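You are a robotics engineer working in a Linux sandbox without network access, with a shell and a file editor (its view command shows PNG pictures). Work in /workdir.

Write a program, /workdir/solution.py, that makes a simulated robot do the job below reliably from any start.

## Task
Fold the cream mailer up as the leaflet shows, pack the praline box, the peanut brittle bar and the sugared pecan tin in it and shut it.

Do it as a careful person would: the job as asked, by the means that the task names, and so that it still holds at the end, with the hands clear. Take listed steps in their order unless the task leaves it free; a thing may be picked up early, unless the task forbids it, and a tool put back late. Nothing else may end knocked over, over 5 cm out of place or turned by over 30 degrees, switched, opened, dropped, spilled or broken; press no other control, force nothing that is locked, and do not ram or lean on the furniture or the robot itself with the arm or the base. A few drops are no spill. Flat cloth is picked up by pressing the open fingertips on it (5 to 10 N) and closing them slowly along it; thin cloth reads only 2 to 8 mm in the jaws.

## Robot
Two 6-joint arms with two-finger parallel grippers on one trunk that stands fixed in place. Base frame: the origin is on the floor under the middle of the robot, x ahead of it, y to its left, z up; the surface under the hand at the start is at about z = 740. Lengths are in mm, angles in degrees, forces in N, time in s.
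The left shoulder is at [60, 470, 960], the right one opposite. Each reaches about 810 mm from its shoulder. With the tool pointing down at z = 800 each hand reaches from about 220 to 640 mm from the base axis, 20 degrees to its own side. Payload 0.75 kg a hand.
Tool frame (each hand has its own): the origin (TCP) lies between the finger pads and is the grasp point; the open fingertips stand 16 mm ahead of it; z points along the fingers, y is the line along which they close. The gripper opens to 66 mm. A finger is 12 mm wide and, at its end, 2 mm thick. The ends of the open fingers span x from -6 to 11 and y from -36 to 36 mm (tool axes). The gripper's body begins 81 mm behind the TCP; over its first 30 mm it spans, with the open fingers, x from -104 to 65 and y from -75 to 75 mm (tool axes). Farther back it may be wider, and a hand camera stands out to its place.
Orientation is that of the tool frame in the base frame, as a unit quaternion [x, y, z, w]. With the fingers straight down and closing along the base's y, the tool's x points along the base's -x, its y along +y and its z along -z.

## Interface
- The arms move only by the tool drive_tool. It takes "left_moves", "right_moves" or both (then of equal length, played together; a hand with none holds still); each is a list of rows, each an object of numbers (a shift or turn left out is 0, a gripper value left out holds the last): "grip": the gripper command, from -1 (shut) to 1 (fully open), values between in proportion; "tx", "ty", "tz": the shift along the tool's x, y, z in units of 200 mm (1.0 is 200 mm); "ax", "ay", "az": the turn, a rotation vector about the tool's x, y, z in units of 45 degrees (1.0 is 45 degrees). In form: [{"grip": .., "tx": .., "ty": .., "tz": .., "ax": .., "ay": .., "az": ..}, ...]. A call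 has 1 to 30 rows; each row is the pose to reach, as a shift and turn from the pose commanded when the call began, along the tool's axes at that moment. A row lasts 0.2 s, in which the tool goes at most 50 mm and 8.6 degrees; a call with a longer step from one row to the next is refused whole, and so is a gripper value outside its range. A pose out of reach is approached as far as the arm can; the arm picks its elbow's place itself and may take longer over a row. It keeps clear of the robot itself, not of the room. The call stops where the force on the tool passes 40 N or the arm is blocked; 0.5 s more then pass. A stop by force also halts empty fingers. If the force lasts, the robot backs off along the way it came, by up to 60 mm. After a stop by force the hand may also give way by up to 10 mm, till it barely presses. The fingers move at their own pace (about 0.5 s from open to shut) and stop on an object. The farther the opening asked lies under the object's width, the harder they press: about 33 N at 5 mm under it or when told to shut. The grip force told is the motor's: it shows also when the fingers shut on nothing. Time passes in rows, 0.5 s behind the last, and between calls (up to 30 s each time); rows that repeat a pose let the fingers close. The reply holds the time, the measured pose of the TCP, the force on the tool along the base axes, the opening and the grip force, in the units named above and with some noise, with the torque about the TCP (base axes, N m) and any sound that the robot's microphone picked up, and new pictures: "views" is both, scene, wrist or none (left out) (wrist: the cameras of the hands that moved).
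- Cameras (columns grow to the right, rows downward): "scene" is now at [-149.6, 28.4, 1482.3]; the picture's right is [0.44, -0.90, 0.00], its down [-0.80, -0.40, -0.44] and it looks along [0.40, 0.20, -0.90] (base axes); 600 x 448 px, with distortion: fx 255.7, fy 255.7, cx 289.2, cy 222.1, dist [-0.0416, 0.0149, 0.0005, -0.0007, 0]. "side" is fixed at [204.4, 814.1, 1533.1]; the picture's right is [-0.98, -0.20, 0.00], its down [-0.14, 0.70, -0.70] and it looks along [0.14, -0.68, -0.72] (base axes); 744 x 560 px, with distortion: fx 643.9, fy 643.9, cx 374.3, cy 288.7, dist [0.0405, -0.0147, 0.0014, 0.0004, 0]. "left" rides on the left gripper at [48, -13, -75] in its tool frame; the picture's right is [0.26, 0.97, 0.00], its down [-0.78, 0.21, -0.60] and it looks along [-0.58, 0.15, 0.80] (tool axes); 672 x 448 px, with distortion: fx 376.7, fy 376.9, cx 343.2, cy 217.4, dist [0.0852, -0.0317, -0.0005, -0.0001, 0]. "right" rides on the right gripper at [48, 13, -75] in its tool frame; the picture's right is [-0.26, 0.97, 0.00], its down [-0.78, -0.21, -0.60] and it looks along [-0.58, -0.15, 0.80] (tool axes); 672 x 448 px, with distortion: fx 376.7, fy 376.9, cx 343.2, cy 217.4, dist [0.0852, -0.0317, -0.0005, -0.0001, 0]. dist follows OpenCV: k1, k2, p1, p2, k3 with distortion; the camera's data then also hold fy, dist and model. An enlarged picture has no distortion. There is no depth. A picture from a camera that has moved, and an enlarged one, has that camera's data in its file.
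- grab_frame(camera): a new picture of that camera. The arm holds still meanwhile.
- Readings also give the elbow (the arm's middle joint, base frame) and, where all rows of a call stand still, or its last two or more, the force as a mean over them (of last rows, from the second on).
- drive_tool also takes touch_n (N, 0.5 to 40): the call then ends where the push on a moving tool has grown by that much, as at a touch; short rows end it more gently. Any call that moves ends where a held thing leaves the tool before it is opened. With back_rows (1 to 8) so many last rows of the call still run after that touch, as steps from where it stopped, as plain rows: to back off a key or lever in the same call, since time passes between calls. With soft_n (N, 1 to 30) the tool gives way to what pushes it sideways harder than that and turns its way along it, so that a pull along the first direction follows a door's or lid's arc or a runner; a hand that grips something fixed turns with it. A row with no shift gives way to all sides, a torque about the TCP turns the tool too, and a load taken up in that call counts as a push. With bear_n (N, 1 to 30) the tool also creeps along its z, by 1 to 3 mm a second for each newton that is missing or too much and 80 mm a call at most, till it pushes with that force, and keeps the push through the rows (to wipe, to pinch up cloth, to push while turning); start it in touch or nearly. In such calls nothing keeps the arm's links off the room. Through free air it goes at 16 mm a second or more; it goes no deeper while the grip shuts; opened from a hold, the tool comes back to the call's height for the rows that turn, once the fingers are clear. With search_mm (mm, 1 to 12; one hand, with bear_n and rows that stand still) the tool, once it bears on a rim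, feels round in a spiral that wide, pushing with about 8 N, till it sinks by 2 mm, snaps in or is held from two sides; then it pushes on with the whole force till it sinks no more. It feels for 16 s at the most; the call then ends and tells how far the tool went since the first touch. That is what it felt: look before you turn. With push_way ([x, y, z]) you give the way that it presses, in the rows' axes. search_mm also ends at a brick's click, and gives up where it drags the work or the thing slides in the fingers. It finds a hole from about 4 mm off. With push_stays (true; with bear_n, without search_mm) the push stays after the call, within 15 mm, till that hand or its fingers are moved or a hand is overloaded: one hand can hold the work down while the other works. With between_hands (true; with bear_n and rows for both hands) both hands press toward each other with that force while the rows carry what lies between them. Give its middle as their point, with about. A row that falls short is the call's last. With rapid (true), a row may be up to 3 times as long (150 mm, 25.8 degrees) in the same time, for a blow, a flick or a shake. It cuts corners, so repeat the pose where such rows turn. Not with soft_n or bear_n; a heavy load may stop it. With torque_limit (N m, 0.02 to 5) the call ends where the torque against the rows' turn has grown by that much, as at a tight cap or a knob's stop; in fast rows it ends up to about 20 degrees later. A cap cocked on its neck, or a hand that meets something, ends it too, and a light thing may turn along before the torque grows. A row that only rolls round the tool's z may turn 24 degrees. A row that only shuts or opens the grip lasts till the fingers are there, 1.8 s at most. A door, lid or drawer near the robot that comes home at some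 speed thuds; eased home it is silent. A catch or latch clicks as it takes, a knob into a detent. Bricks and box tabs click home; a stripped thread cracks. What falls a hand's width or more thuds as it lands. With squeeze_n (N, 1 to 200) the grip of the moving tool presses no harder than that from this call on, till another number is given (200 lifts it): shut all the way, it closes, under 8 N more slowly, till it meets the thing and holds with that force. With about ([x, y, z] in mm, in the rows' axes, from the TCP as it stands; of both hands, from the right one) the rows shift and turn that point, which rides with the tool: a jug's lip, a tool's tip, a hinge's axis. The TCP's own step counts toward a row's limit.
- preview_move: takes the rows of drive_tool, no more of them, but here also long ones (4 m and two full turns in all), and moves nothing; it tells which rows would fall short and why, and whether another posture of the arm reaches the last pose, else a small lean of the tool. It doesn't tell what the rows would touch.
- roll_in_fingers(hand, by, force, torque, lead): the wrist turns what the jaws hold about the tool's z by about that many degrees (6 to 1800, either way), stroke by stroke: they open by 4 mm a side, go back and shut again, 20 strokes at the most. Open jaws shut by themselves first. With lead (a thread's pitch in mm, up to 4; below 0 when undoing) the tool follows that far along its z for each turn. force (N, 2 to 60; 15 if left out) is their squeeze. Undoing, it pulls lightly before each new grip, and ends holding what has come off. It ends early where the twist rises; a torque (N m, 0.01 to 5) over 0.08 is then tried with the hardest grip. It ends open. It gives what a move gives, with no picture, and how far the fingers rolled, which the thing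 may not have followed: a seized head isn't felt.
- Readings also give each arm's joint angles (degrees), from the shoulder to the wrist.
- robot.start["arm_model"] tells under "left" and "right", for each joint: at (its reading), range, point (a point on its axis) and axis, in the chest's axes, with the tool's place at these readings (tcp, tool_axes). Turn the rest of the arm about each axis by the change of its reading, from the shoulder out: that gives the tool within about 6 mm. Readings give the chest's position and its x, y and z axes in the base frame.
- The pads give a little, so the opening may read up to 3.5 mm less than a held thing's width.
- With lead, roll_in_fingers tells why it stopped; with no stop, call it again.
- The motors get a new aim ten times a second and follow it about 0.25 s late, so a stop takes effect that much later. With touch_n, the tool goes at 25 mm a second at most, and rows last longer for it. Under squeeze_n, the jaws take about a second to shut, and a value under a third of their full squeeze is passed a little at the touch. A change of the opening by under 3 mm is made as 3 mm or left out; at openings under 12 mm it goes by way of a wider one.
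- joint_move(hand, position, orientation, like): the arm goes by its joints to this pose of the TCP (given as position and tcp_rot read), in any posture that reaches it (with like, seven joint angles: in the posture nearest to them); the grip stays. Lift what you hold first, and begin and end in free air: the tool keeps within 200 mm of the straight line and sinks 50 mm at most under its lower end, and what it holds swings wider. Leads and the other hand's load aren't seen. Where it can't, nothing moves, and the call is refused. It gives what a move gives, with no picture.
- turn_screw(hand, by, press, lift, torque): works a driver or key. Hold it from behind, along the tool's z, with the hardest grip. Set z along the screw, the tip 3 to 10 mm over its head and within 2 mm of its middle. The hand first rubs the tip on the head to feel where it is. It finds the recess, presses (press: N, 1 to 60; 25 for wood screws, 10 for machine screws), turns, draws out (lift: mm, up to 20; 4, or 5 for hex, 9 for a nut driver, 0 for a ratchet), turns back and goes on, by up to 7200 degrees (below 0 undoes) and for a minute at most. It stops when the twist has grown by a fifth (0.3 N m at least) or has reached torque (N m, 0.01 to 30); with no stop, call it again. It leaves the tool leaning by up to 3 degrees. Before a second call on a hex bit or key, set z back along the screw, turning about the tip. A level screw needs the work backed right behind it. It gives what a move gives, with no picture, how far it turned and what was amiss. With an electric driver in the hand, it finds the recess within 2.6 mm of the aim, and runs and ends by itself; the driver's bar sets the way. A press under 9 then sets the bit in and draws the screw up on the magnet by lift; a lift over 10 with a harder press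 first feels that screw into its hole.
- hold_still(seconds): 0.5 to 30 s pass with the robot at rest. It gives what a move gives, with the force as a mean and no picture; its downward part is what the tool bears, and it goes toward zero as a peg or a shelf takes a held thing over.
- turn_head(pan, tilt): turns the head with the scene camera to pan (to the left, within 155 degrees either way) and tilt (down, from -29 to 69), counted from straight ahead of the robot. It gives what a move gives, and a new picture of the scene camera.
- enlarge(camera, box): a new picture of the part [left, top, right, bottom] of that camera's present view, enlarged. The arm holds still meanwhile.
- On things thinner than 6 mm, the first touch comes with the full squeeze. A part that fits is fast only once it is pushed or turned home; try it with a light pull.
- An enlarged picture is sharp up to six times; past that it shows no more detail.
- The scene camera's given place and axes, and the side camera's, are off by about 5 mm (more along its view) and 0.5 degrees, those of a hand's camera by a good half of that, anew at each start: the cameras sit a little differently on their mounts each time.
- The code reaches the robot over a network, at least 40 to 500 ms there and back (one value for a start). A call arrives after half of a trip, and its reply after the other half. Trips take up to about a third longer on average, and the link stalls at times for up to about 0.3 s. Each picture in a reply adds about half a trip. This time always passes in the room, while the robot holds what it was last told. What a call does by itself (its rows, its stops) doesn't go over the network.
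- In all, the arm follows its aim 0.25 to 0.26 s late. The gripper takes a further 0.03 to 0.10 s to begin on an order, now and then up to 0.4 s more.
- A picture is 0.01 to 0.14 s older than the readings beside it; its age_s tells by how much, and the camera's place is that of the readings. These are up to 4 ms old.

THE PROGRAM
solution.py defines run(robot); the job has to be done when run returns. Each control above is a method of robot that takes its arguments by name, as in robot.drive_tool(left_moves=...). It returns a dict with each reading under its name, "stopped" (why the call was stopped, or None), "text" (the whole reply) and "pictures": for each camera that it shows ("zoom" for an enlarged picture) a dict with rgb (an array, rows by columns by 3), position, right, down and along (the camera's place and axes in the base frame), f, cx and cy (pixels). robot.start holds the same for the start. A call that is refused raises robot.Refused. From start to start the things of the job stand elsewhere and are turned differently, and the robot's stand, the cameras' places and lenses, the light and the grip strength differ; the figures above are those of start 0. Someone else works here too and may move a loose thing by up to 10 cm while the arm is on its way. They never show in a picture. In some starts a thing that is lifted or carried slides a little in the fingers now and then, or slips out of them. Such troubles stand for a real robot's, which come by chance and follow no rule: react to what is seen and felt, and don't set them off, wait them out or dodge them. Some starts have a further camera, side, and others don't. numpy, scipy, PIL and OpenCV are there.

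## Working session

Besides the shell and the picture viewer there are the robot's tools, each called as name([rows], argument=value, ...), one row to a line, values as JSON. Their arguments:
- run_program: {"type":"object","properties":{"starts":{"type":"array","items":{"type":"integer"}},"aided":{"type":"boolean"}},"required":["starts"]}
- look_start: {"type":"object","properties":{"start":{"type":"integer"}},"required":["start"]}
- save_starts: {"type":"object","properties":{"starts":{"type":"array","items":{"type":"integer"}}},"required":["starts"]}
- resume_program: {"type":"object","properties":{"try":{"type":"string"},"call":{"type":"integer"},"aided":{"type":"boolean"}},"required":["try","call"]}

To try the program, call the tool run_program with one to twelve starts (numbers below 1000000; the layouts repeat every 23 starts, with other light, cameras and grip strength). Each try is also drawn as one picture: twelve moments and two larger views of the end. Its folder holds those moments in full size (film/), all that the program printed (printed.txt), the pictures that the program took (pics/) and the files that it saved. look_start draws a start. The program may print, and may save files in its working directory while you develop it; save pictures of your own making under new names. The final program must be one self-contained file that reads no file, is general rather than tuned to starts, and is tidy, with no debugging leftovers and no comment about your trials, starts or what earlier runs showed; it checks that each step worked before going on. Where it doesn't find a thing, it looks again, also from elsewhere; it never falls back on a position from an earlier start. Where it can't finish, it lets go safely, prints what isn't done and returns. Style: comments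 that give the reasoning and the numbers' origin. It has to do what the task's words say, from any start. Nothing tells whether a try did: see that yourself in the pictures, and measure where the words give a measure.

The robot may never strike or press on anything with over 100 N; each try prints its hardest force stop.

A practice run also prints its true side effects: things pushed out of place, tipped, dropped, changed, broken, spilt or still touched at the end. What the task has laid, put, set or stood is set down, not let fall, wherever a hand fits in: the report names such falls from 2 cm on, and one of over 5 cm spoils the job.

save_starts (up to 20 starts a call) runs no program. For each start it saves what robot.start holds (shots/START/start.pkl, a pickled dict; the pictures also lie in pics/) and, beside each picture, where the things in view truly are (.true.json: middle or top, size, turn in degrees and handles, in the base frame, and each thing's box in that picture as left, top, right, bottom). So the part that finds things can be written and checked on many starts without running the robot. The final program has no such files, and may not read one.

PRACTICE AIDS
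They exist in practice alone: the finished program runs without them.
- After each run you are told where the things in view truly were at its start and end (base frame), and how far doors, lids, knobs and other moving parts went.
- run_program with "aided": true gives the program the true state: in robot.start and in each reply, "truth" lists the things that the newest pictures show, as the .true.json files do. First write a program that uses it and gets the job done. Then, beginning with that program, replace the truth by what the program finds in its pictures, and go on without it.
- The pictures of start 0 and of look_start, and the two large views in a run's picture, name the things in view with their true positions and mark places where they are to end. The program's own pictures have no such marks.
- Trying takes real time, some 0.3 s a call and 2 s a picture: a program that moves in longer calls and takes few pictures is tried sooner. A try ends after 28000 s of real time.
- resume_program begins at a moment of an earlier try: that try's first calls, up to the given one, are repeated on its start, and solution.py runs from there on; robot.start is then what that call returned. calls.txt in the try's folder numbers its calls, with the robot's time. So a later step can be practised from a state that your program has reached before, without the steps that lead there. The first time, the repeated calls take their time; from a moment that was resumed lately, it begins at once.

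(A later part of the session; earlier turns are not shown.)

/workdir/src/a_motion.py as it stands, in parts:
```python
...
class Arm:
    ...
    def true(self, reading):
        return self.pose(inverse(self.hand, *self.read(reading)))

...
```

```bash
cd /workdir; cat src/a_motion.py src/b_mailer.py
```

```text
import cv2
import numpy as np
from scipy.ndimage import map_coordinates
from scipy.optimize import least_squares
from scipy.spatial.transform import Rotation

HANDS = ("left", "right")
# +1 for the right arm; also the side of the mailer (its x) that the hand works on.
SIDE = {"left": -1, "right": 1}
OTHER = {"left": "right", "right": "left"}
X, Y, Z = np.eye(3)


class Trouble(Exception):
    """A step did not work out."""


# ------------------------------------------------------------------ geometry

def unit(v):
    v = np.asarray(v, float)
    return v / np.linalg.norm(v)


def sin(a):
    return np.sin(np.radians(a))


def cos(a):
    return np.cos(np.radians(a))


def wrap(a, period=360):
    return (a + period / 2) % period - period / 2


def rot(v):
    return cv2.Rodrigues(np.radians(np.asarray(v, float)))[0]


def rotvec(R):
    return Rotation.from_matrix(R).as_rotvec(degrees=True)


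def rot_z(a):
    c, s = cos(a), sin(a)
    return np.array([[c, -s, 0], [s, c, 0], [0, 0, 1]])


def rot_y(a):
    c, s = cos(a), sin(a)
    return np.array([[c, 0, s], [0, 1, 0], [-s, 0, c]])


def axes(z, y, camera=None):
    """The tool's axes with the fingers along z, closing as nearly along y as they can.

    Of the two ways to do so, that with the hand camera toward `camera` is taken.
    """
    z = unit(z)
    y = unit(y - z * np.dot(y, z))
    if camera is not None and np.cross(y, z) @ camera < 0:
        y = -y
    return np.c_[np.cross(y, z), y, z]


# ------------------------------------------------------------------ the arms

TIP = np.array([2.5, 0.0, 15.0])        # middle of the fingertips' ends, from the TCP
UPPER_ARM = np.array([59.55, 0.0, 300.0])   # links as arm_model gives them
FOREARM = 300.0
HAND = TIP + [0, 0, 199.74]
JOINT_LOW = np.array([-170, -100, 22, -170, 8, -172])
JOINT_HIGH = np.array([170, 68, 172, 170, 123, 172])
# Degrees by which each joint gives way to 1 N m, from readings against commands.
GIVE = np.array([0.25, 0.15, 0.165, 0.9, 0.55, 0.5])


def shoulder(hand):
    return np.array([60.0, -470.0 * SIDE[hand], 960.0])


def chain(hand, q):
    """Fingertip point, tool axes, and a point on and the direction of each joint's axis."""
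    m = SIDE[hand]
    waist = rot_z(m * q[0])
    fore = waist @ rot_y(q[1] + q[2])
    rolled = fore @ rot_z(m * q[3])
    R = rolled @ rot_y(q[4]) @ rot_z(m * q[5])
    root = shoulder(hand)
    elbow = root + waist @ rot_y(q[1]) @ UPPER_ARM
    wrist = elbow + FOREARM * fore[:, 2]
    points = np.array([root, root, elbow, wrist, wrist, wrist])
    ways = np.array([m * Z, waist[:, 1], waist[:, 1], m * fore[:, 2], rolled[:, 1], m * R[:, 2]])
    return wrist + R @ HAND, R, points, ways


def forward(hand, q):
    return chain(hand, q)[:2]


def inverse(hand, p, R):
    """Joint angles for a fingertip pose, elbow up and wrist bent forward."""
    m = SIDE[hand]
    w = p - R @ HAND - shoulder(hand)
    upper = np.linalg.norm(UPPER_ARM)
    crank = np.arctan2(UPPER_ARM[0], UPPER_ARM[2])
    bend = np.arccos(np.clip((w @ w - upper ** 2 - FOREARM ** 2) / (2 * upper * FOREARM), -1, 1))
    lean = (np.arctan2(np.hypot(w[0], w[1]), w[2])
            - np.arctan2(FOREARM * np.sin(bend), upper + FOREARM * np.cos(bend)))
    yaw = np.arctan2(w[1], w[0])
    W = (rot_z(np.degrees(yaw)) @ rot_y(np.degrees(lean + bend))).T @ R
    return np.degrees([m * yaw, lean - crank, bend + crank, m * np.arctan2(W[1, 2], W[0, 2]),
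                       np.arccos(np.clip(W[2, 2], -1, 1)), m * np.arctan2(W[2, 1], -W[2, 0])])


def joint_room(q):
    """Degrees left to the nearest joint limit (a stretched elbow is one); below 0 out of reach."""
    return min((q - JOINT_LOW).min(), (JOINT_HIGH - q).min())


def joint_loads(hand, q, push):
    """Torques (N m) of the arm's weight, and those needed to push with the fingertips."""
    p, R, points, ways = chain(hand, q)
    root, elbow, wrist = points[1:4]
    weight = np.zeros(6)
    # Masses (kg) and their places are fitted to the sag that the readings show.
    for joints, mass, at in ((2, 0.8, root + 0.62 * (elbow - root)),
                             (3, 0.9, elbow + 0.63 * (wrist - elbow)),
                             (6, 0.75, wrist + R @ [-15, 0, 70])):
        weight[:joints] += (np.cross(at - points, -9.81e-3 * mass * Z) * ways).sum(1)[:joints]
    return weight, (np.cross(p - points, push) * ways).sum(1) / 1000


class Way:
    """A point on a hand's way. What is left out stays as it was, but for push (N), which ends."""

    def __init__(self, p=None, R=None, width=None, push=(0, 0, 0), step=None):
        self.p = None if p is None else np.array(p, float)
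        self.R, self.width, self.step = R, width, step
        self.push = np.array(push, float)


class Arm:
    """Turns true fingertip poses into the commands that bring the soft arm there."""

    def __init__(self, hand, reading):
        self.hand = hand
        self.zero = np.zeros(6)             # true joint angles minus those read
        self.shift = np.zeros(3)            # what is then still missing to the true fingertips
        self.width = reading[hand + "_width"]
        self.restart(*self.read(reading))

    def read(self, reading):
        R = Rotation.from_quat(reading[self.hand + "_tcp_rot"]).as_matrix()
        return reading[self.hand + "_position"] + R @ TIP, R

    def true(self, reading):
        return self.pose(inverse(self.hand, *self.read(reading)))

    def pose(self, q):
        p, R = forward(self.hand, q + self.zero)
        return p + self.shift, R

    def joints(self, p, R):
        return inverse(self.hand, p - self.shift, R) - self.zero

    def restart(self, p, R):
        self.sent = (p, R)
        self.q = inverse(self.hand, p, R)
        self.lead = np.zeros(6)
        self.push = np.zeros(3)

    @property
    def aim(self):
        return self.pose(self.q)

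    def command(self, q, lead, push):
        """The pose to ask for: ahead by the sag, by the friction and by what the push needs."""
        weight, pushing = joint_loads(self.hand, q, push)
        friction = np.array([0.27, 0.25, 0.3, 0.1, 0.06, 0.3]) + [0, 0.06, 0.07, 0, 0, 0] * abs(weight)
        return forward(self.hand, q + GIVE * (pushing - weight) + friction * lead)

    def plan(self, ways, step):
        """One state for each row: joints, friction lead, push, opening and the pose to ask for."""
        (p, R), q, lead, push, width = self.aim, self.q, self.lead, self.push, self.width
        rows = []
        for way in ways:
            shift = np.zeros(3) if way.p is None else way.p - p
            turn = np.zeros(3) if way.R is None else rotvec(R.T @ way.R)
            width = width if way.width is None else way.width
            n = int(max(np.linalg.norm(shift) / (way.step or step), np.linalg.norm(turn) / 5.5,
                        np.linalg.norm(way.push - push) / 6) - 1e-3) + 1
            for t in np.arange(1, n + 1) / n:
                new = self.joints(p + t * shift, R @ rot(t * turn))
                if joint_room(new) < min(0, joint_room(q)) or abs(new - q).max() > 45:
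                    raise Trouble(f"the {self.hand} arm does not reach {np.round(p + t * shift)}, joints {np.round(new)}")
                now = push + t * (way.push - push)
                # A joint that turns or pushes back by 0.2 degrees is led through its friction band.
                change = new - q + GIVE * joint_loads(self.hand, new, (way.push - push) / n)[1]
                lead, q = np.clip(lead + change / 0.1, -1, 1), new
                rows.append((q, lead, now, width, self.command(q, lead, now)))
            p, R, push = p + shift, R @ rot(turn), way.push
        return rows

    def as_row(self, state):
        (p0, R0), (p, R) = self.sent, state[4]
        shift = R0.T @ (p - R @ TIP - p0 + R0 @ TIP) / 200
        values = [*shift, *rotvec(R0.T @ R) / 45, np.clip(state[3] / 33 - 1, -1, 1)]
        return dict(zip(("tx", "ty", "tz", "ax", "ay", "az", "grip"), map(float, values)))


class Rig:
    """Both arms and the newest reading."""

    def __init__(self, robot):
        self.robot = robot
        self.reading = robot.start
        self.arm = {hand: Arm(hand, robot.start) for hand in HANDS}

    def call(self, name, **arguments):
        # A reply that is only a picture has no readings; the last ones then stand.
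        self.reading = {**self.reading, **getattr(self.robot, name)(**arguments)}
        return self.reading

    def where(self, hand):
        return self.arm[hand].true(self.reading)

    def jump(self, hand, p, R):
        """By the joints, through free air. It also makes the commanded pose known again."""
        arm = self.arm[hand]
        q = arm.joints(np.asarray(p, float), R)
        lead = np.clip((q - inverse(hand, *arm.read(self.reading))) / 0.5, -1, 1)
        p, R = arm.command(q, lead, np.zeros(3))
        self.call("joint_move", hand=hand, position=(p - R @ TIP).tolist(),
                  orientation=Rotation.from_matrix(R).as_quat().tolist(),
                  like=np.insert(q, 2, 0).tolist())
        arm.q, arm.lead, arm.push, arm.sent = q, lead, np.zeros(3), (p, R)

    def move(self, hand, *ways, **options):
        return self.move_both({hand: ways}, **options)

    def move_both(self, ways, step=30, **options):
        plans = {hand: self.arm[hand].plan(way, step) for hand, way in ways.items()}
        count = max(map(len, plans.values()))
        for first in range(0, count, 30):
            rows = {}
            for hand, plan in plans.items():
                arm = self.arm[hand]
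                part = [plan[min(i, len(plan) - 1)] for i in range(first, min(count, first + 30))]
                rows[hand + "_moves"] = [arm.as_row(state) for state in part]
                arm.q, arm.lead, arm.push, arm.width, arm.sent = part[-1]
            verdict = self.robot.preview_move(**rows)["text"]
            if "fall short" in verdict:
                raise Trouble(verdict)
            self.call("drive_tool", **rows, **options)
            if self.reading["stopped"]:
                raise Trouble("the arm was stopped: " + str(self.reading["stopped"]))
        return self.reading


# ------------------------------------------------------------------ the mailer
# Its frame: the middle of the floor panel's underside; x along the long side, y toward the
# lid, z up. All outlines are measured from pictures of the flat blank.

CARD = 3.0


def mirrored(half):
    return half + [(-x, y) for x, y in half[::-1]]


def make_panels():
    """name: (parent, a point of the crease, its axis, outline when flat). Parents come first."""
    panels = {
        "floor": (None, (0, 0), X, mirrored([(93.3, -44), (93.3, 44)])),
        "front": ("floor", (0, -44), -X, mirrored(
            [(0, -95.6), (5.3, -97), (9.3, -101), (10.7, -106.3), (89.8, -106.3), (89.8, -44)])),
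        "back": ("floor", (0, 44), X, mirrored([(89.8, 44), (89.8, 107.3)])),
        "lid": ("back", (0, 107.3), X, mirrored([(82.1, 107.3), (82.1, 191.8)])),
        "tuck": ("lid", (0, 191.8), X, mirrored(
            [(77, 191.8), (77, 226), (75.4, 234.6), (70.5, 242), (63, 246.8), (54.5, 248.4)])),
    }
    ear = [(89.8, 47), (124.5, 47), (128.3, 50.7), (128.3, 88.5), (104, 103.5), (89.8, 104.7)]
    sides = {
        "outer": ("floor", 93.3, [(93.3, -44), (97, -45.4), (156, -45.4), (156, 45.4), (97, 45.4), (93.3, 44)]),
        "top": ("outer", 156.4, [(156.4, -41), (163.1, -41), (163.1, 41), (156.4, 41)]),
        "inner": ("top", 163.1, [(163.1, -41), (222, -38), (222, 38), (163.1, 41)]),
        "front ear": ("front", 89.8, [(x, -y) for x, y in ear]),
        "back ear": ("back", 89.8, ear),
        "wing": ("lid", 82.1, [(82.1, 109.8), (91, 111), (100, 114.2), (109, 119.5), (118, 126.8),
                               (126.5, 135.6), (135, 146), (135, 166.3), (82.1, 184.8)]),
    }
    for hand, side in SIDE.items():
        for name, (parent, x, outline) in sides.items():
            parent = f"{hand} {parent}" if parent in sides else parent
            panels[f"{hand} {name}"] = (parent, (side * x, 0), -side * Y, [(side * u, v) for u, v in outline])
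    return {name: (parent, np.array([*point, CARD / 2]), axis, np.array(outline, float))
            for name, (parent, point, axis, outline) in panels.items()}


PANELS = make_panels()
CREASES = list(PANELS)[1:]


class Mailer:
    """Where the mailer stands and how far each crease is folded (0 flat, 90 square)."""

    def __init__(self, origin, R, angles=None):
        self.origin, self.R = np.array(origin, float), R
        self.angles = {**dict.fromkeys(CREASES, 0.0), **(angles or {})}

    def folded(self, angles):
        return Mailer(self.origin, self.R, {**self.angles, **angles})

    def at(self, *p):
        return self.origin + self.R @ np.array(p, float)

    def local(self, p):
        return (p - self.origin) @ self.R

    @property
    def yaw(self):
        return np.degrees(np.arctan2(self.R[1, 0], self.R[0, 0]))

    def frames(self):
        """For each panel (R, t): a point p of the flat blank now lies at R p + t."""
        frames = {"floor": (self.R, self.origin)}
        for name in CREASES:
            parent, point, axis, _ = PANELS[name]
            R, t = frames[parent]
            turned = R @ rot(axis * self.angles[name])
            frames[name] = (turned, t + R @ point - turned @ point)
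        return frames

    def on(self, name, *p):
        R, t = self.frames()[name]
        return R @ np.array(p, float) + t
```

```bash
cd /workdir; cat src/dev0.py src/chk.py src/c_skills.py; cat mk.sh dry.py; cat exp/e12.py
```

```text
import pickle,os,sys
DRY=os.environ.get('DRY')
np.set_printoptions(precision=1,suppress=True,linewidth=200)
class Count:
    def __init__(s,robot): s._r=robot; s.n=0; s.start=robot.start; s.Refused=robot.Refused; s.log=[]
    def __getattr__(s,name):
        def f(**k):
            s.n+=1; r=getattr(s._r,name)(**k)
            if r['pictures']: s.log.append((s.n,r))
            for l in r['text'].split('\n'):
                if any(w in l for w in ('sound','heard','click','thud')): print('   ',s.n,l)
            return r
        return f
def myname(n): return n[13:].replace('lid wing','wing').replace('wall top','top').replace(' wall','').replace(' flap','')
def short(n): return ''.join(w[0] for w in n.replace('wing','W').replace('top','T').replace('tuck','K').replace('lid','D').split())
KNOWN={}
def pivot(n):
    P=PANELS[n]; y={'front ear':-76.1,'back ear':76.4,'wing':147.9}.get(n.split(' ',1)[-1],P[1][1]); return P[1][0],y,1.5
def true_mailer(T,known=KNOWN):
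    m=[t for t in T if t['name']=='cream mailer'][0]; parts={myname(t['name']):t for t in T if 'now' in t}
    known.update({n:t['now'] for n,t in parts.items()})
    def res(x):
        b=Mailer([x[0],x[1],740],rot_z(x[2]),known); F=b.frames(); o=[x[:2]-m['centre'][:2],[(x[2]-m['yaw'])]]
        for n,t in parts.items():
            chain_=[];k=PANELS[n][0]
            while k!='floor': chain_.append(k); k=PANELS[k][0]
            if all(c in parts for c in chain_): o.append((F[n][0]@pivot(n)+F[n][1]-t['pivot'])[:2])
        return np.concatenate(o)
    x=least_squares(res,[*m['centre'][:2],m['yaw']],loss='soft_l1').x
    return Mailer([x[0],x[1],740],rot_z(x[2]),known),parts,m
def truth(g,pic=False,tag=''):
    if pic: g.call('grab_frame',camera='scene')
    if 'truth' not in g.reading: return
    b,parts,m=true_mailer(g.reading['truth'])
    print(f"  #{g.robot.n} {tag} t{g.reading['t']:.0f}",b.origin[:2],round(b.yaw,1),f"tilt{m['tilt']}" if m['tilt'] else '',' '.join(sorted(f"{short(n)}={t['now']:.0f}" for n,t in parts.items() if abs(t['now'])>.5)))
    return b
def show(g,h,b,tag=''):
    p,R=g.where(h); print(f'  #{g.robot.n}',tag,h[0],b.local(p),'err',(p-g.arm[h].aim[0])@b.R,'F',np.round(np.array(g.reading[h+'_contact_force'])@b.R),'w',g.reading[h+'_width'])
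def lean(x,y,close):
    """tool leaning to mailer x, y by these angles"""
    return axes([-np.tan(np.radians(x)),-np.tan(np.radians(y)),-1],np.array(close,float))
class DevRig(Rig):
    states={}
    rd={}
    def keep(s):
        s.rd[s.robot.n]={k:v for k,v in s.reading.items() if k not in ('pictures','arm_model')}; pickle.dump(s.rd,open('readings.pkl','wb'))
        s.states[s.robot.n]=({h:dict(a.__dict__) for h,a in s.arm.items()},dict(KNOWN),dict(getattr(s,'extra',{}))); pickle.dump(s.states,open('states.pkl','wb'))
    def call(s,*a,**k): r=Rig.call(s,*a,**k); s.keep(); return r
    def jump(s,*a,**k): Rig.jump(s,*a,**k); s.keep()
def resume(robot,run,call):
    import glob
    g=DevRig.__new__(DevRig); g.robot=Count(robot); g.reading=robot.start; g.robot.n=call
    st,kn,g.extra=pickle.load(open(glob.glob(f'/workdir/runs/{run:03d}_*')[0]+'/states.pkl','rb'))[call]; KNOWN.update(kn)
    g.arm={h:Arm.__new__(Arm) for h in HANDS}
    for h in HANDS: g.arm[h].__dict__.update(st[h])
    return g
START=pickle.load(open('/workdir/shots/4/start.pkl','rb'))
def setup(robot,park=True):
    g=DevRig(Count(robot)); g.arm['left'].zero=np.array([.27,-.86,.72,1.01,-1.1,.15]); g.arm['right'].zero=np.array([.16,-.43,.36,.81,-1.1,5.17])
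    g.arm['left'].shift=-4.4*Z; g.arm['right'].shift=-5.2*Z
    if park:
        D=axes(-Z,Y); g.jump('left',[330,350,950],D); g.jump('right',[330,-350,950],D); g.call('turn_head',pan=0,tilt=55)
    return g
def snap(g,C,cam='side',w=130):
    p=START['pictures'].get(cam) if cam=='side' else None
    if p is None: p=[r for n,r in g.robot.log if cam in r['pictures']][-1]['pictures'][cam]
    d=C-p['position']; z=d@p['along']; u,v=p['cx']+p['f']*(d@p['right'])/z,p['cy']+p['f']*(d@p['down'])/z; w=w*1.8*p['f']/z
    g.call('enlarge',camera=cam,box=[int(u-w),int(v-w*.75),int(u+w),int(v+w*.75)])
def touch(g,h,p,R=None,width=None,force=0,above=12):
    g.move(h,Way(p+above*Z,R,width),Way(p-1*Z,step=3))
    for i in range(6):
        q=g.where(h)[0]
        if q[2]-g.arm[h].aim[0][2]>2: break
        g.move(h,Way(g.arm[h].aim[0]-3*Z,step=3))
    q=g.where(h)[0]
    if force: g.move(h,Way(q,push=-force*Z))
    return q
def tipzoom(g,h,s,w=66,r=45):
    """enlarge the hand camera around the fingertip on tool side s"""
    p=START['pictures'][h]; st=START; R=Rotation.from_quat(st[h+'_tcp_rot']).as_matrix()
    d=st[h+'_position']+R@(TIP+[0,s*w/2,-3])-p['position']; z=d@p['along']; u,v=p['cx']+p['f']*(d@p['right'])/z,p['cy']+p['f']*(d@p['down'])/z
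    g.call('enlarge',camera=h,box=[int(u-r*4/3),int(v-r),int(u+r*4/3),int(v+r)])
def _box(x,y,z,n=5): return np.array([[a,b,c] for a in np.linspace(*x,n) for b in np.linspace(*y,9) for c in np.linspace(*z,n)],float)
def hand_parts(w):
    P={'rail':_box((-19,19),(-75,75),(-106,-79)),'body':_box((-37,28),(-30,30),(-140,-90)),'dummy':_box((-112,-37),(-22,22),(-140,-100)),'wrist':_box((-26,28),(-28,28),(-225,-140)),'cam':_box((38,65),(-25,25),(-97,-72))}
    P={k:v-TIP for k,v in P.items()}
    for s in (-1,1):
        P[f'f{s:+d}']=np.array([[a*(5.5+.32*min(d,68)),s*(w/2+(1-c)*.1*d+c*(2+.42*min(d,68))),-d] for d in np.arange(0,95,3) for a in np.linspace(-1,1,7) for c in (0,.5,1)])
    return P
def near(h,p,R,w,b=None,other=None,lim=6,skip=()):
    out=[]; F=b.frames() if b is not None else {}
    for k,v in hand_parts(w).items():
        P=v@R.T+p
        d=P[:,2].min()-740
        if d<lim and k[0]!='f': out.append(f'{k}/table {d:.0f}')
        d=np.maximum(P[:,0]-180,P[:,2]-833).min()
        if d<12: out.append(f'{k}/stand {d:.0f}')
        for n,(A,t) in F.items():
            if n in skip: continue
            L=(P-t)@A; dz=abs(L[:,2]-1.5)-1.5; m=dz<lim
            if not m.any(): continue
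            o=PANELS[n][3].astype('f'); e=np.array([-cv2.pointPolygonTest(o,(float(x),float(y)),True) for x,y,_ in L[m]])
            dd=np.where(e<0,dz[m],np.hypot(e,np.maximum(dz[m],0))); 
            if dd.min()<lim:
                ins=(dd<1.5); out.append(f'{k}/{short(n)} {dd.min():.0f}'+(f'(in {-e[ins].min():.0f})' if ins.any() and e[ins].min()<0 else ''))
        if other is not None:
            from scipy.spatial import cKDTree
            for k2,v2 in hand_parts(other[2]).items():
                d=cKDTree(v2@other[1].T+other[0]).query(P)[0].min()
                if d<16: out.append(f'{k}/other {k2} {d:.0f}')
    q=inverse(h,p,R); return f'q{np.round(q).astype(int)} room {joint_room(q):.0f} '+', '.join(out)


def leaning(side, out, back):
    """Direction of fingers whose wrist leans to the hand's own side and toward the lid."""
    return unit([-side * np.tan(np.radians(out)), -np.tan(np.radians(back)), -1])


class Job(DevRig):

    def way(self, p, R=None, width=None, push=(0, 0, 0), step=None):
        """A Way given in the mailer's frame."""
        M = self.box.R
        return Way(self.box.at(*p), None if R is None else M @ R, width, M @ np.array(push, float), step)

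    def finger_way(self, p, R, width, other, **more):
        """The same for one finger's tip; the second finger lies toward `other` from it."""
        return self.way(p + R[:, 1] * np.sign(R[:, 1] @ other) * width / 2, R, width, **more)

    def feel_down(self, hand):
        """Sinks till the fingers rest on something; gives their place."""
        arm = self.arm[hand]
        for depth in (12, 4, 4):
            self.move(hand, Way(arm.aim[0] - depth * Z, step=3))
            p = self.where(hand)[0]
            if DRY:
                return p + 4 * Z
            if p[2] - arm.aim[0][2] > 2:
                return p
        raise Trouble(f"the {hand} hand feels nothing under it")

    def press(self, hand, p, R, width, force):
        self.move(hand, self.way(p + 45 * Z, R, width), self.way(p + 8 * Z))
        self.move(hand, Way(self.feel_down(hand), push=-force * Z))

    def lift_off(self, hand, height):
        p = self.where(hand)[0]
        self.move(hand, Way(p + 2 * Z), Way(p + height * Z))

    def drag(self, hand, goal):
        """Slides the flat blank to `goal` under two pressed fingertips."""
        spot, R = np.array([0, 20, CARD]), axes(leaning(0, 0, -12), X, -Y)
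        self.press(hand, spot, R, 66, 7)
        p, R = self.where(hand)
        turn = goal.R @ self.box.R.T
        end = goal.origin + turn @ (p - self.box.origin)
        drag = 3 * unit(end - p)
        self.move(hand, Way(end, turn @ R, push=drag - 7 * Z, step=8), Way(push=-7 * Z))
        self.lift_off(hand, 60)
        self.box = goal

    def fold_front(self, hand):
        s, holder = SIDE[hand], OTHER[hand]
        self.press(holder, np.array([-s * 10, 63, CARD]), axes(leaning(-s, 35, 0), Y, s * X), 66, 24)
        R = axes(leaning(s, 0, -8), Y, -s * X)
        tip = lambda x, angle, r, R=R, **more: self.finger_way(
            np.array([s * x, -44 - r * cos(angle), r * sin(angle)]), R, 66, Y, **more)
        self.move(hand, self.finger_way(np.array([s * 25, -112, 50]), R, 66, Y), self.finger_way(np.array([s * 25, -112, 8]), R, 66, Y))
        self.look('hold')
        z = self.feel_down(hand)[2] - tip(25, 0, 68).p[2]
        print('z', z)
        self.arm[hand].shift[2] -= 0 if DRY else z
        self.move(hand, tip(25, 0, 68, push=-2 * Z), tip(25, 0, 62.3, push=-2 * Z, step=2), tip(25, 0, 62.3, push=[0, 7, -3]))
        show(self, hand, self.box); tipzoom(self, hand, np.sign(R[1, 1]) * -1); self.near(hand, 'edge')
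        for part in ((1, 2, 3, 4, 6), (9, 12, 16), (20, 25, 30, 35, 40)):
            self.move(hand, *[tip(25, a, 62.3, push=[0, 7 * cos(a), -7 * sin(a)]) for a in part])
            show(self, hand, self.box); self.look(part[-1], False); tipzoom(self, hand, np.sign(R[1, 1]) * -1)
        self.expect(self.box.angles['front'] > 20, 'scoop')
        R = axes(leaning(s, 25, -15), Y, -s * X)
        self.move(hand, tip(40, 75, 50, R, step=6), *[tip(50, a, 50, R, step=6) for a in (90, 105, 120, 132, 143)])
        show(self, hand, self.box); self.look('over'); self.near(hand, 'over', front=141)
        self.call('hold_still', seconds=8)
        snap(self, self.box.at(0, 0, 40), w=130)
        self.move(hand, *[tip(50, a, 50, R, step=10) for a in (125, 105, 85, 70)], self.finger_way(np.array([s * 70, -70, 110]), R, 66, Y))
        self.look('released')

    def expect(self, ok, what):
        if not ok and not DRY:
            raise Trouble(what)

    def near(self, hand, tag='', **angles):
        if DRY:
            a, o = self.arm[hand], self.arm[OTHER[hand]]
            print('near', tag, hand[0], near(hand, *a.aim, a.width, self.box.folded({k.replace('_', ' '): v for k, v in angles.items()}), (*o.aim, o.width)), file=sys.stderr)

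    def look(self, tag='', pic=True):
        if not DRY or not hasattr(self, 'box'):
            self.box = truth(self, pic, tag)
        self.extra = {'box': (self.box.origin, self.box.R, self.box.angles)}
        self.keep()


def begin(robot, run=None, call=None):
    g = resume(robot, run, call) if run else setup(robot)
    g.__class__ = Job
    if run:
        g.box = Mailer(*g.extra['box'])
    else:
        g.look(pic=False)
    return g
#!/bin/bash
cd /workdir; cat src/a_motion.py src/b_mailer.py src/dev0.py src/chk.py src/c_skills.py exp/$1.py > solution.py
"""kinematic dry run of solution.py: catches typos and reach errors"""
import pickle,sys,json,os,numpy as np
from scipy.spatial.transform import Rotation as Ro
def box(x,y,z): return np.array([[a,b,c] for a in np.linspace(*x,5) for b in np.linspace(*y,5) for c in np.linspace(*z,5)],float)
HP=np.vstack([box((-19,19),(-75,75),(-106,-79)),box((-37,28),(-30,30),(-140,-90)),box((-105,-37),(-22,22),(-140,-100)),box((-26,28),(-28,28),(-225,-140)),box((38,65),(-25,25),(-97,-72))])
class Fake:
    class Refused(Exception): pass
    def __init__(s,n):
        s.start=pickle.load(open(f'/workdir/shots/{n}/start.pkl','rb')); s.start['truth']=json.load(open(f'/workdir/shots/{n}/pics/000_scene.true.json'))['things']; s.r=dict(s.start); s.start['truth'][0]['centre'][0]+=float(os.environ.get('DX',0))
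    def joint_move(s,hand,position,orientation,like=None):
        s.r[hand+'_position']=list(position); s.r[hand+'_tcp_rot']=list(orientation); return dict(s.r)
    def drive_tool(s,**k):
        for h in ('left','right'):
            if h+'_moves' in k:
                a=np.array([[0]*6]+[[w.get(n,0) for n in ('tx','ty','tz','ax','ay','az')] for w in k[h+'_moves']]); assert len(a)<=31
                d=np.linalg.norm(np.diff(a[:,:3],axis=0),axis=1).max()*200; Q=Ro.from_rotvec(a[:,3:]*45,degrees=True); t=np.degrees((Q[:-1].inv()*Q[1:]).magnitude().max())
                assert d<50 and t<8.6,(d,t)
                R=Ro.from_quat(s.r[h+'_tcp_rot'])
                for row,qq in zip(a,Q):
                    P=(R*qq).apply(HP)+s.r[h+'_position']+R.apply(row[:3]*200); c=np.maximum(P[:,0]-180,P[:,2]-833).min()
                    if c<5: print('stand',h,round(c),file=sys.stderr); break
                pass; s.r[h+'_position']=(s.r[h+'_position']+R.apply(a[-1,:3]*200)).tolist(); s.r[h+'_tcp_rot']=(R*Q[-1]).as_quat().tolist()
        return dict(s.r)
    def preview_move(s,**k): return {**s.r,'text':'every row is in reach'}
    def __getattr__(s,n): return lambda **k: dict(s.r)
os.environ['DRY']='1'
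import runpy,io,contextlib
os.chdir('/workdir/tmp')
f=runpy.run_path('/workdir/solution.py')['run']
with contextlib.redirect_stdout(io.StringIO()): f(Fake(int(sys.argv[1]) if len(sys.argv)>1 else 4))
print('dry ok')
def run(robot):
    g=begin(robot)
    g.drag('right',Mailer([410,0,740],rot_z(-90))); g.look('dragged')
    g.fold_front('left')
```

View /workdir/start0/pics/000_scene.png

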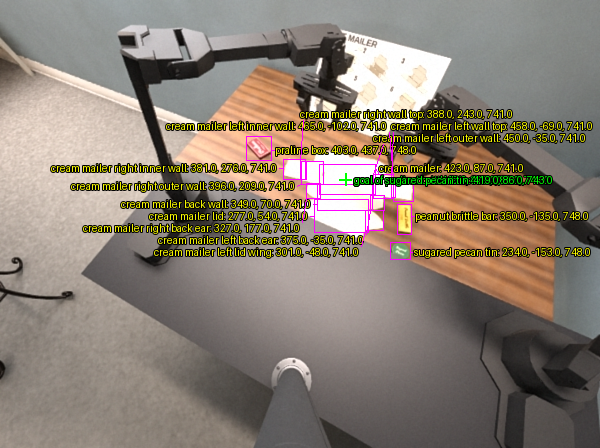

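```bash
cd /workdir; ls runs runs/023_start4 runs/023_start4/pics tmp exp; cat exp/e10.py; cat exp/give.py; cat shots/4/pics/000_scene.true.json | head -c 3000; tail -40 runs/023_start4/printed.txt
```

```text
exp:
e1.py
e10.py
e11.py
e12.py
e13.py
e2.py
e3.py
e4.py
e5.py
e6.py
e7.py
e8.py
e9.py
flat.py
give.py
top.py

runs:
003_start4
004_start4
005_start4
006_start4
007_start4
008_start4
009_start4
010_start4
011_start4
012_start4
013_start4
014_start4
015_start4
016_start4
017_start4
018_start4
019_start4
020_start4
021_start4
022_start4
023_start4

runs/023_start4:
calls.txt
film
film.png
pics
printed.txt
readings.pkl
solution.py
states.pkl

runs/023_start4/pics:
029_scene.json
029_scene.png

tmp:
a.png
b.png
fits.pkl
give.npy
log.pkl
states.pkl
def run(robot):
    g=setup(robot); b=truth(g); M=b.R; W=b.at
    g.move('right',Way(W(30,10,60),M@lean(40,0,-Y),50)); touch(g,'right',W(30,10,6),force=16); show(g,'right',b)
    w=66
    def P(x,zz,ln,**k):
        R=M@lean(-ln,0,-X); s=np.sign(R[2,1]+1e-9); return Way(W(x,22,zz)+R[:,1]*w/2*s,R,w,**k)
    def st(tag):
        p,R=g.where('left'); print(tag,b.local(p-R[:,1]*33*np.sign(R[2,1]))-[0,0,z],np.round(g.reading['left_contact_force']@M),end=''); return truth(g)
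    R=M@lean(-15,0,-X); s=np.sign(R[2,1]+1e-9); off=R[:,1]*w/2*s
    g.move('left',P(-240,60,15))
    b=truth(g,True); W=b.at
    q=touch(g,'left',W(-227,22,3)+off); z=q[2]-off[2]-740
    for k in range(2):
        g.move('left',P(-227,z,15,push=-2*Z),P(-222,z,15,step=2,push=-2*Z),Way(push=M@[7,0,-3])); st('in')
        g.move('left',P(-222,z+2,15,step=1,push=M@[7,0,0])); st('2')
        g.move('left',P(-222,z+6,15,step=1,push=M@[7,0,0])); st('6')
        if k==0: g.move('left',P(-222,z+3,15,step=1,push=M@[3,0,0]),P(-227,z+2,15,step=2)); st('back')
    for up in (10,16,24,34,42):
        a=np.degrees(np.arcsin(up/75)); g.move('left',P(-147-75*cos(a),z+up,15+max(0,up-16),step=1.5,push=M@[7*cos(a),0,-3*sin(a)])); b2=st(up)
    tipzoom(g,'left',-s)
    if b2.angles['left inner']<3: return
    g.move('left',P(-190,z+40,50,step=3)); st('under'); tipzoom(g,'left',-s)
    A=lambda a,r,ln=55,**k: P(-93.3-r*cos(a)-1.5*sin(a),z+1.5+r*sin(a)-1.5*cos(a),ln,**k)
    g.move('left',A(30,45,step=8),A(60,45,step=8),A(85,45,step=8)); truth(g,True,'85')
    g.move('left',A(60,45,step=8),P(-175,z+12,55,step=8),P(-260,z+40,55)); truth(g,True,'rel')
    p=g.arm['right'].aim[0]; g.move('right',Way(p+15*Z),Way(W(125,0,25))); touch(g,'right',W(125,0,6),force=14)
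    w=0
    g.move('left',P(-250,z+10,45),P(-170,z+10,45,step=15)); truth(g,True,'under')
    for a,t in ((85,0),(85,15),(120,0),(150,0),(150,15),(165,0)):
        g.move('left',*[A(x,45,45,step=10) for x in range(40,a,20)],A(a,45,45,step=5))
        if t: g.call('hold_still',seconds=t)
        truth(g,True,f'push {a} {t}s'); show(g,'left',b)
        g.move('left',*[A(x,45,45,step=8) for x in range(a-20,30,-20)],P(-170,z+10,45,step=10)); truth(g,True,'   released')
    snap(g,W(-100,0,40),w=110)
    g.call('hold_still',seconds=30); truth(g,True,'30s')
import pickle,glob,sys
exec(open('src/a_motion.py').read()); np.set_printoptions(precision=2,suppress=True,linewidth=200)
run=sorted(glob.glob('runs/*'))[-1]; S=pickle.load(open(run+'/states.pkl','rb')); Rd=pickle.load(open(run+'/readings.pkl','rb')); h='left'
rows=[]
for n in sorted(S):
    r=Rd[n]; a=S[n][0][h]; R=Rotation.from_quat(r[h+'_tcp_rot']).as_matrix(); tcp=np.array(r[h+'_position']); q=inverse(h,tcp+R@TIP,R); c=inverse(h,*a['sent'])
    p,_,pts,ws=chain(h,q); tau=-((np.cross(tcp-pts,r[h+'_contact_force'])/1000+r[h+'_torque'])*ws).sum(1); w=joint_loads(h,q,np.zeros(3))[0]
    rows.append(np.r_[n,c-q,tau,w,q])
rows=np.array(rows); np.save('tmp/give.npy',rows)
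for r in rows[::2]: print(int(r[0]),r[1:7],r[7:13],r[13:19])
for j in range(6):
    A=np.c_[rows[:,7+j],rows[:,13+j]]; x=np.linalg.lstsq(A,rows[:,1+j],rcond=None)[0]; print(j,np.round(x,3),np.std(A@x-rows[:,1+j]).round(3))
{"time_s": 0.0, "things": [{"name": "cream mailer", "centre": [353.0, -24.0, 741.0], "size": [186.0, 88.0, 3.0], "yaw": -94.0, "tilt": 0, "foot_top_z": [740.0, 743.0], "box": [276, 256, 335, 285]}, {"name": "praline box", "centre": [559.0, 249.0, 748.0], "size": [95.0, 50.0, 16.0], "yaw": 8.0, "tilt": 0, "foot_top_z": [740.0, 756.0], "box": [230, 209, 245, 231]}, {"name": "cream mailer inside", "top": [357.0, -25.0, 743.0], "size": [142.0, 61.0], "yaw": -94.0}, {"name": "peanut brittle bar", "centre": [391.0, -324.0, 748.0], "size": [100.0, 40.0, 16.0], "yaw": 33.0, "tilt": 0, "foot_top_z": [740.0, 756.0], "box": [380, 252, 410, 279]}, {"name": "sugared pecan tin", "centre": [629.0, -235.0, 748.0], "size": [53.0, 53.0, 16.0], "yaw": 49.0, "tilt": 0, "foot_top_z": [740.0, 756.0], "box": [353, 208, 366, 220]}, {"name": "cream mailer right outer wall", "centre": [345.0, -149.0, 741.0], "moves": "turns", "axis": [-1.0, 0.06, 0.0], "pivot": [347.0, -117.0, 741.0], "now": -0.0, "shut_open": [90.0, 0.0], "box": [334, 262, 354, 288]}, {"name": "cream mailer right wall top", "centre": [343.0, -184.0, 741.0], "moves": "turns", "axis": [-1.0, 0.06, 0.0], "pivot": [343.0, -180.0, 741.0], "now": -0.0, "shut_open": [90.0, 0.0], "box": [353, 265, 356, 287]}, {"name": "cream mailer right front ear", "centre": [273.0, -128.0, 741.0], "handles": [[276.0, -142.0, 741.0]], "moves": "turns", "axis": [-1.0, 0.06, 0.0], "pivot": [272.0, -109.0, 741.0], "now": -0.0, "shut_open": [90.0, 0.0], "box": [333, 285, 345, 303]}, {"name": "cream mailer right inner wall", "centre": [341.0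, -218.0, 741.0], "handles": [[340.0, -241.0, 741.0]], "moves": "turns", "axis": [-1.0, 0.06, 0.0], "pivot": [343.0, -187.0, 741.0], "now": -0.0, "shut_open": [90.0, 0.0], "box": [355, 265, 375, 289]}, {"name": "cream mailer right back ear", "centre": [420.0, -138.0, 741.0], "handles": [[416.0, -150.0, 741.0]], "moves": "turns", "axis": [-1.0, 0.06, 0.0], "pivot": [424.0, -119.0, 741.0], "now": 0.0, "shut_open": [90.0, 0.0], "box": [334, 248, 345, 263]}, {"name": "cream mailer left front ear", "centre": [287.0, 89.0, 741.0], "handles": [[291.0, 102.0, 741.0]], "moves": "turns", "axis": [1.0, -0.06, 0.0], "pivot": [283.0, 70.0, 741.0], "now": -0.0, "shut_open": [90.0, 0.0], "box": [264, 278, 277, 296]}, {"name": "cream mailer front wall", "centre": [278.0, -20.0, 741.0], "moves": "turns", "axis": [0.06, 1.0, 0.0], "pivot": [309.0, -22.0, 741.0], "now": -0.0, "shut_open": [90.0, 0.0], "box": [275, 278, 333, 303]}, {"name": "cream mailer left outer wall", "centre": [361.0, 100.0, 741.0], "moves": "turns", "axis": [1.0, -0.06, 0.0], "pivot": [359.0, 69.0, 741.0], "now": -0.0, "shut_open": [90.0, 0.0], "box": [258, 254, 281, 279]}, {"name": "cream mailer left wall top", "centre": [363.0, 135.0, 741.0], "moves": "turns", "axis": [1.0, -0.06, 0.0], "pivot": [363.0, 132.0, 741.0], "now": -0.0, "shut_open": [90.0, 0.0], "box": [256, 255, 263, 275]}, {"name": "cream mailer back wall", "centre": [429.0, -29
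```

```bash
cd /workdir; ls pics | head -30; ls runs/003_start4/pics runs/004_start4/pics | head -40; cat sheet.py; cat exp/top.py; python3 - <<'E'
import json
T=json.load(open('shots/4/pics/000_scene.true.json'))
for t in T['things']: print({k:v for k,v in t.items() if k not in('box',)})
E
```

```text
import sys,glob,cv2,numpy as np
# usage: sheet.py [run|-] pattern cols width [first last]
run=sorted(glob.glob('/workdir/runs/*'))[-1] if sys.argv[1]=='-' else glob.glob(f'/workdir/runs/{int(sys.argv[1]):03d}_*')[0]
fs=sorted(glob.glob(f'{run}/{sys.argv[2]}')); cols=int(sys.argv[3]); w=int(sys.argv[4]); h=w*3//4
if len(sys.argv)>5: fs=eval('fs['+sys.argv[5]+']') if ':' in sys.argv[5] else [fs[int(i)] for i in sys.argv[5].split(',')]
ims=[]
for f in fs:
    im=cv2.resize(cv2.imread(f),(w,h),interpolation=cv2.INTER_AREA); cv2.putText(im,f.split('/')[-1][:-4],(3,16),0,.55,(0,255,0),2); ims.append(im)
while len(ims)%cols: ims.append(ims[0]*0)
cv2.imwrite('/workdir/tmp/a.png',np.vstack([np.hstack(ims[i:i+cols]) for i in range(0,len(ims),cols)])); print(run,len(fs))
import pickle,json,sys,cv2,numpy as np
def top(p,s=0.45,x0=120,x1=860,y0=-620,y1=620,z=740):
    xs=np.arange(x1,x0,-1/s); ys=np.arange(y1,y0,-1/s); P=np.stack(np.meshgrid(xs,ys,indexing='ij')+(np.full((len(xs),len(ys)),z),),-1)
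    d=P-p['position']; c=np.stack([d@p['right'],d@p['down'],d@p['along']],-1)
    uv=cv2.projectPoints(c.reshape(-1,3),np.zeros(3),np.zeros(3),np.array([[p['f'],0,p['cx']],[0,p.get('fy',p['f']),p['cy']],[0,0,1]]),np.array(p.get('dist',[0]*5),float))[0].reshape(len(xs),len(ys),2).astype('f')
    im=cv2.remap(p['rgb'][...,::-1].copy(),uv[...,0],uv[...,1],cv2.INTER_CUBIC)
    for x in (180,600,700): cv2.line(im,(0,int((x1-x)*s)),(30,int((x1-x)*s)),(0,255,0)); cv2.line(im,(len(ys)//2-8,int((x1-x)*s)),(len(ys)//2+8,int((x1-x)*s)),(0,0,255))
    return im
ims=[]
for n in eval(sys.argv[1]):
    st=pickle.load(open(f'shots/{n}/start.pkl','rb')); im=top(st['pictures'][sys.argv[2]],float(sys.argv[3])); cv2.putText(im,str(n),(35,18),0,.7,(0,255,0),2); ims.append(im)
c=int(sys.argv[4])
while len(ims)%c: ims.append(ims[0]*0)
cv2.imwrite('tmp/a.png',np.vstack([np.hstack(ims[i:i+c]) for i in range(0,len(ims),c)]))
{'name': 'cream mailer', 'centre': [353.0, -24.0, 741.0], 'size': [186.0, 88.0, 3.0], 'yaw': -94.0, 'tilt': 0, 'foot_top_z': [740.0, 743.0]}
{'name': 'praline box', 'centre': [559.0, 249.0, 748.0], 'size': [95.0, 50.0, 16.0], 'yaw': 8.0, 'tilt': 0, 'foot_top_z': [740.0, 756.0]}
{'name': 'cream mailer inside', 'top': [357.0, -25.0, 743.0], 'size': [142.0, 61.0], 'yaw': -94.0}
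{'name': 'peanut brittle bar', 'centre': [391.0, -324.0, 748.0], 'size': [100.0, 40.0, 16.0], 'yaw': 33.0, 'tilt': 0, 'foot_top_z': [740.0, 756.0]}
{'name': 'sugared pecan tin', 'centre': [629.0, -235.0, 748.0], 'size': [53.0, 53.0, 16.0], 'yaw': 49.0, 'tilt': 0, 'foot_top_z': [740.0, 756.0]}
{'name': 'cream mailer right outer wall', 'centre': [345.0, -149.0, 741.0], 'moves': 'turns', 'axis': [-1.0, 0.06, 0.0], 'pivot': [347.0, -117.0, 741.0], 'now': -0.0, 'shut_open': [90.0, 0.0]}
{'name': 'cream mailer right wall top', 'centre': [343.0, -184.0, 741.0], 'moves': 'turns', 'axis': [-1.0, 0.06, 0.0], 'pivot': [343.0, -180.0, 741.0], 'now': -0.0, 'shut_open': [90.0, 0.0]}
{'name': 'cream mailer right front ear', 'centre': [273.0, -128.0, 741.0], 'handles': [[276.0, -142.0, 741.0]], 'moves': 'turns', 'axis': [-1.0, 0.06, 0.0], 'pivot': [272.0, -109.0, 741.0], 'now': -0.0, 'shut_open': [90.0, 0.0]}
{'name': 'cream mailer right inner wall', 'centre': [341.0, -218.0, 741.0], 'handles': [[340.0, -241.0, 741.0]], 'moves': 'turns', 'axis': [-1.0, 0.06, 0.0], 'pivot': [343.0, -187.0, 741.0], 'now': -0.0, 'shut_open': [90.0, 0.0]}
{'name': 'cream mailer right back ear', 'centre': [420.0, -138.0, 741.0], 'handles': [[416.0, -150.0, 741.0]], 'moves': 'turns', 'axis': [-1.0, 0.06, 0.0], 'pivot': [424.0, -119.0, 741.0], 'now': 0.0, 'shut_open': [90.0, 0.0]}
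{'name': 'cream mailer left front ear', 'centre': [287.0, 89.0, 741.0], 'handles': [[291.0, 102.0, 741.0]], 'moves': 'turns', 'axis': [1.0, -0.06, 0.0], 'pivot': [283.0, 70.0, 741.0], 'now': -0.0, 'shut_open': [90.0, 0.0]}
{'name': 'cream mailer front wall', 'centre': [278.0, -20.0, 741.0], 'moves': 'turns', 'axis': [0.06, 1.0, 0.0], 'pivot': [309.0, -22.0, 741.0], 'now': -0.0, 'shut_open': [90.0, 0.0]}
{'name': 'cream mailer left outer wall', 'centre': [361.0, 100.0, 741.0], 'moves': 'turns', 'axis': [1.0, -0.06, 0.0], 'pivot': [359.0, 69.0, 741.0], 'now': -0.0, 'shut_open': [90.0, 0.0]}
{'name': 'cream mailer left wall top', 'centre': [363.0, 135.0, 741.0], 'moves': 'turns', 'axis': [1.0, -0.06, 0.0], 'pivot': [363.0, 132.0, 741.0], 'now': -0.0, 'shut_open': [90.0, 0.0]}
{'name': 'cream mailer back wall', 'centre': [429.0, -29.0, 741.0], 'moves': 'turns', 'axis': [-0.06, -1.0, 0.0], 'pivot': [397.0, -27.0, 741.0], 'now': -0.0, 'shut_open': [90.0, 0.0]}
{'name': 'cream mailer left inner wall', 'centre': [366.0, 169.0, 741.0], 'handles': [[367.0, 192.0, 741.0]], 'moves': 'turns', 'axis': [1.0, -0.06, 0.0], 'pivot': [364.0, 138.0, 741.0], 'now': -0.0, 'shut_open': [90.0, 0.0]}ls: cannot access 'runs/003_start4/pics': No such file or directory
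ls: cannot access 'runs/004_start4/pics': No such file or directory
```

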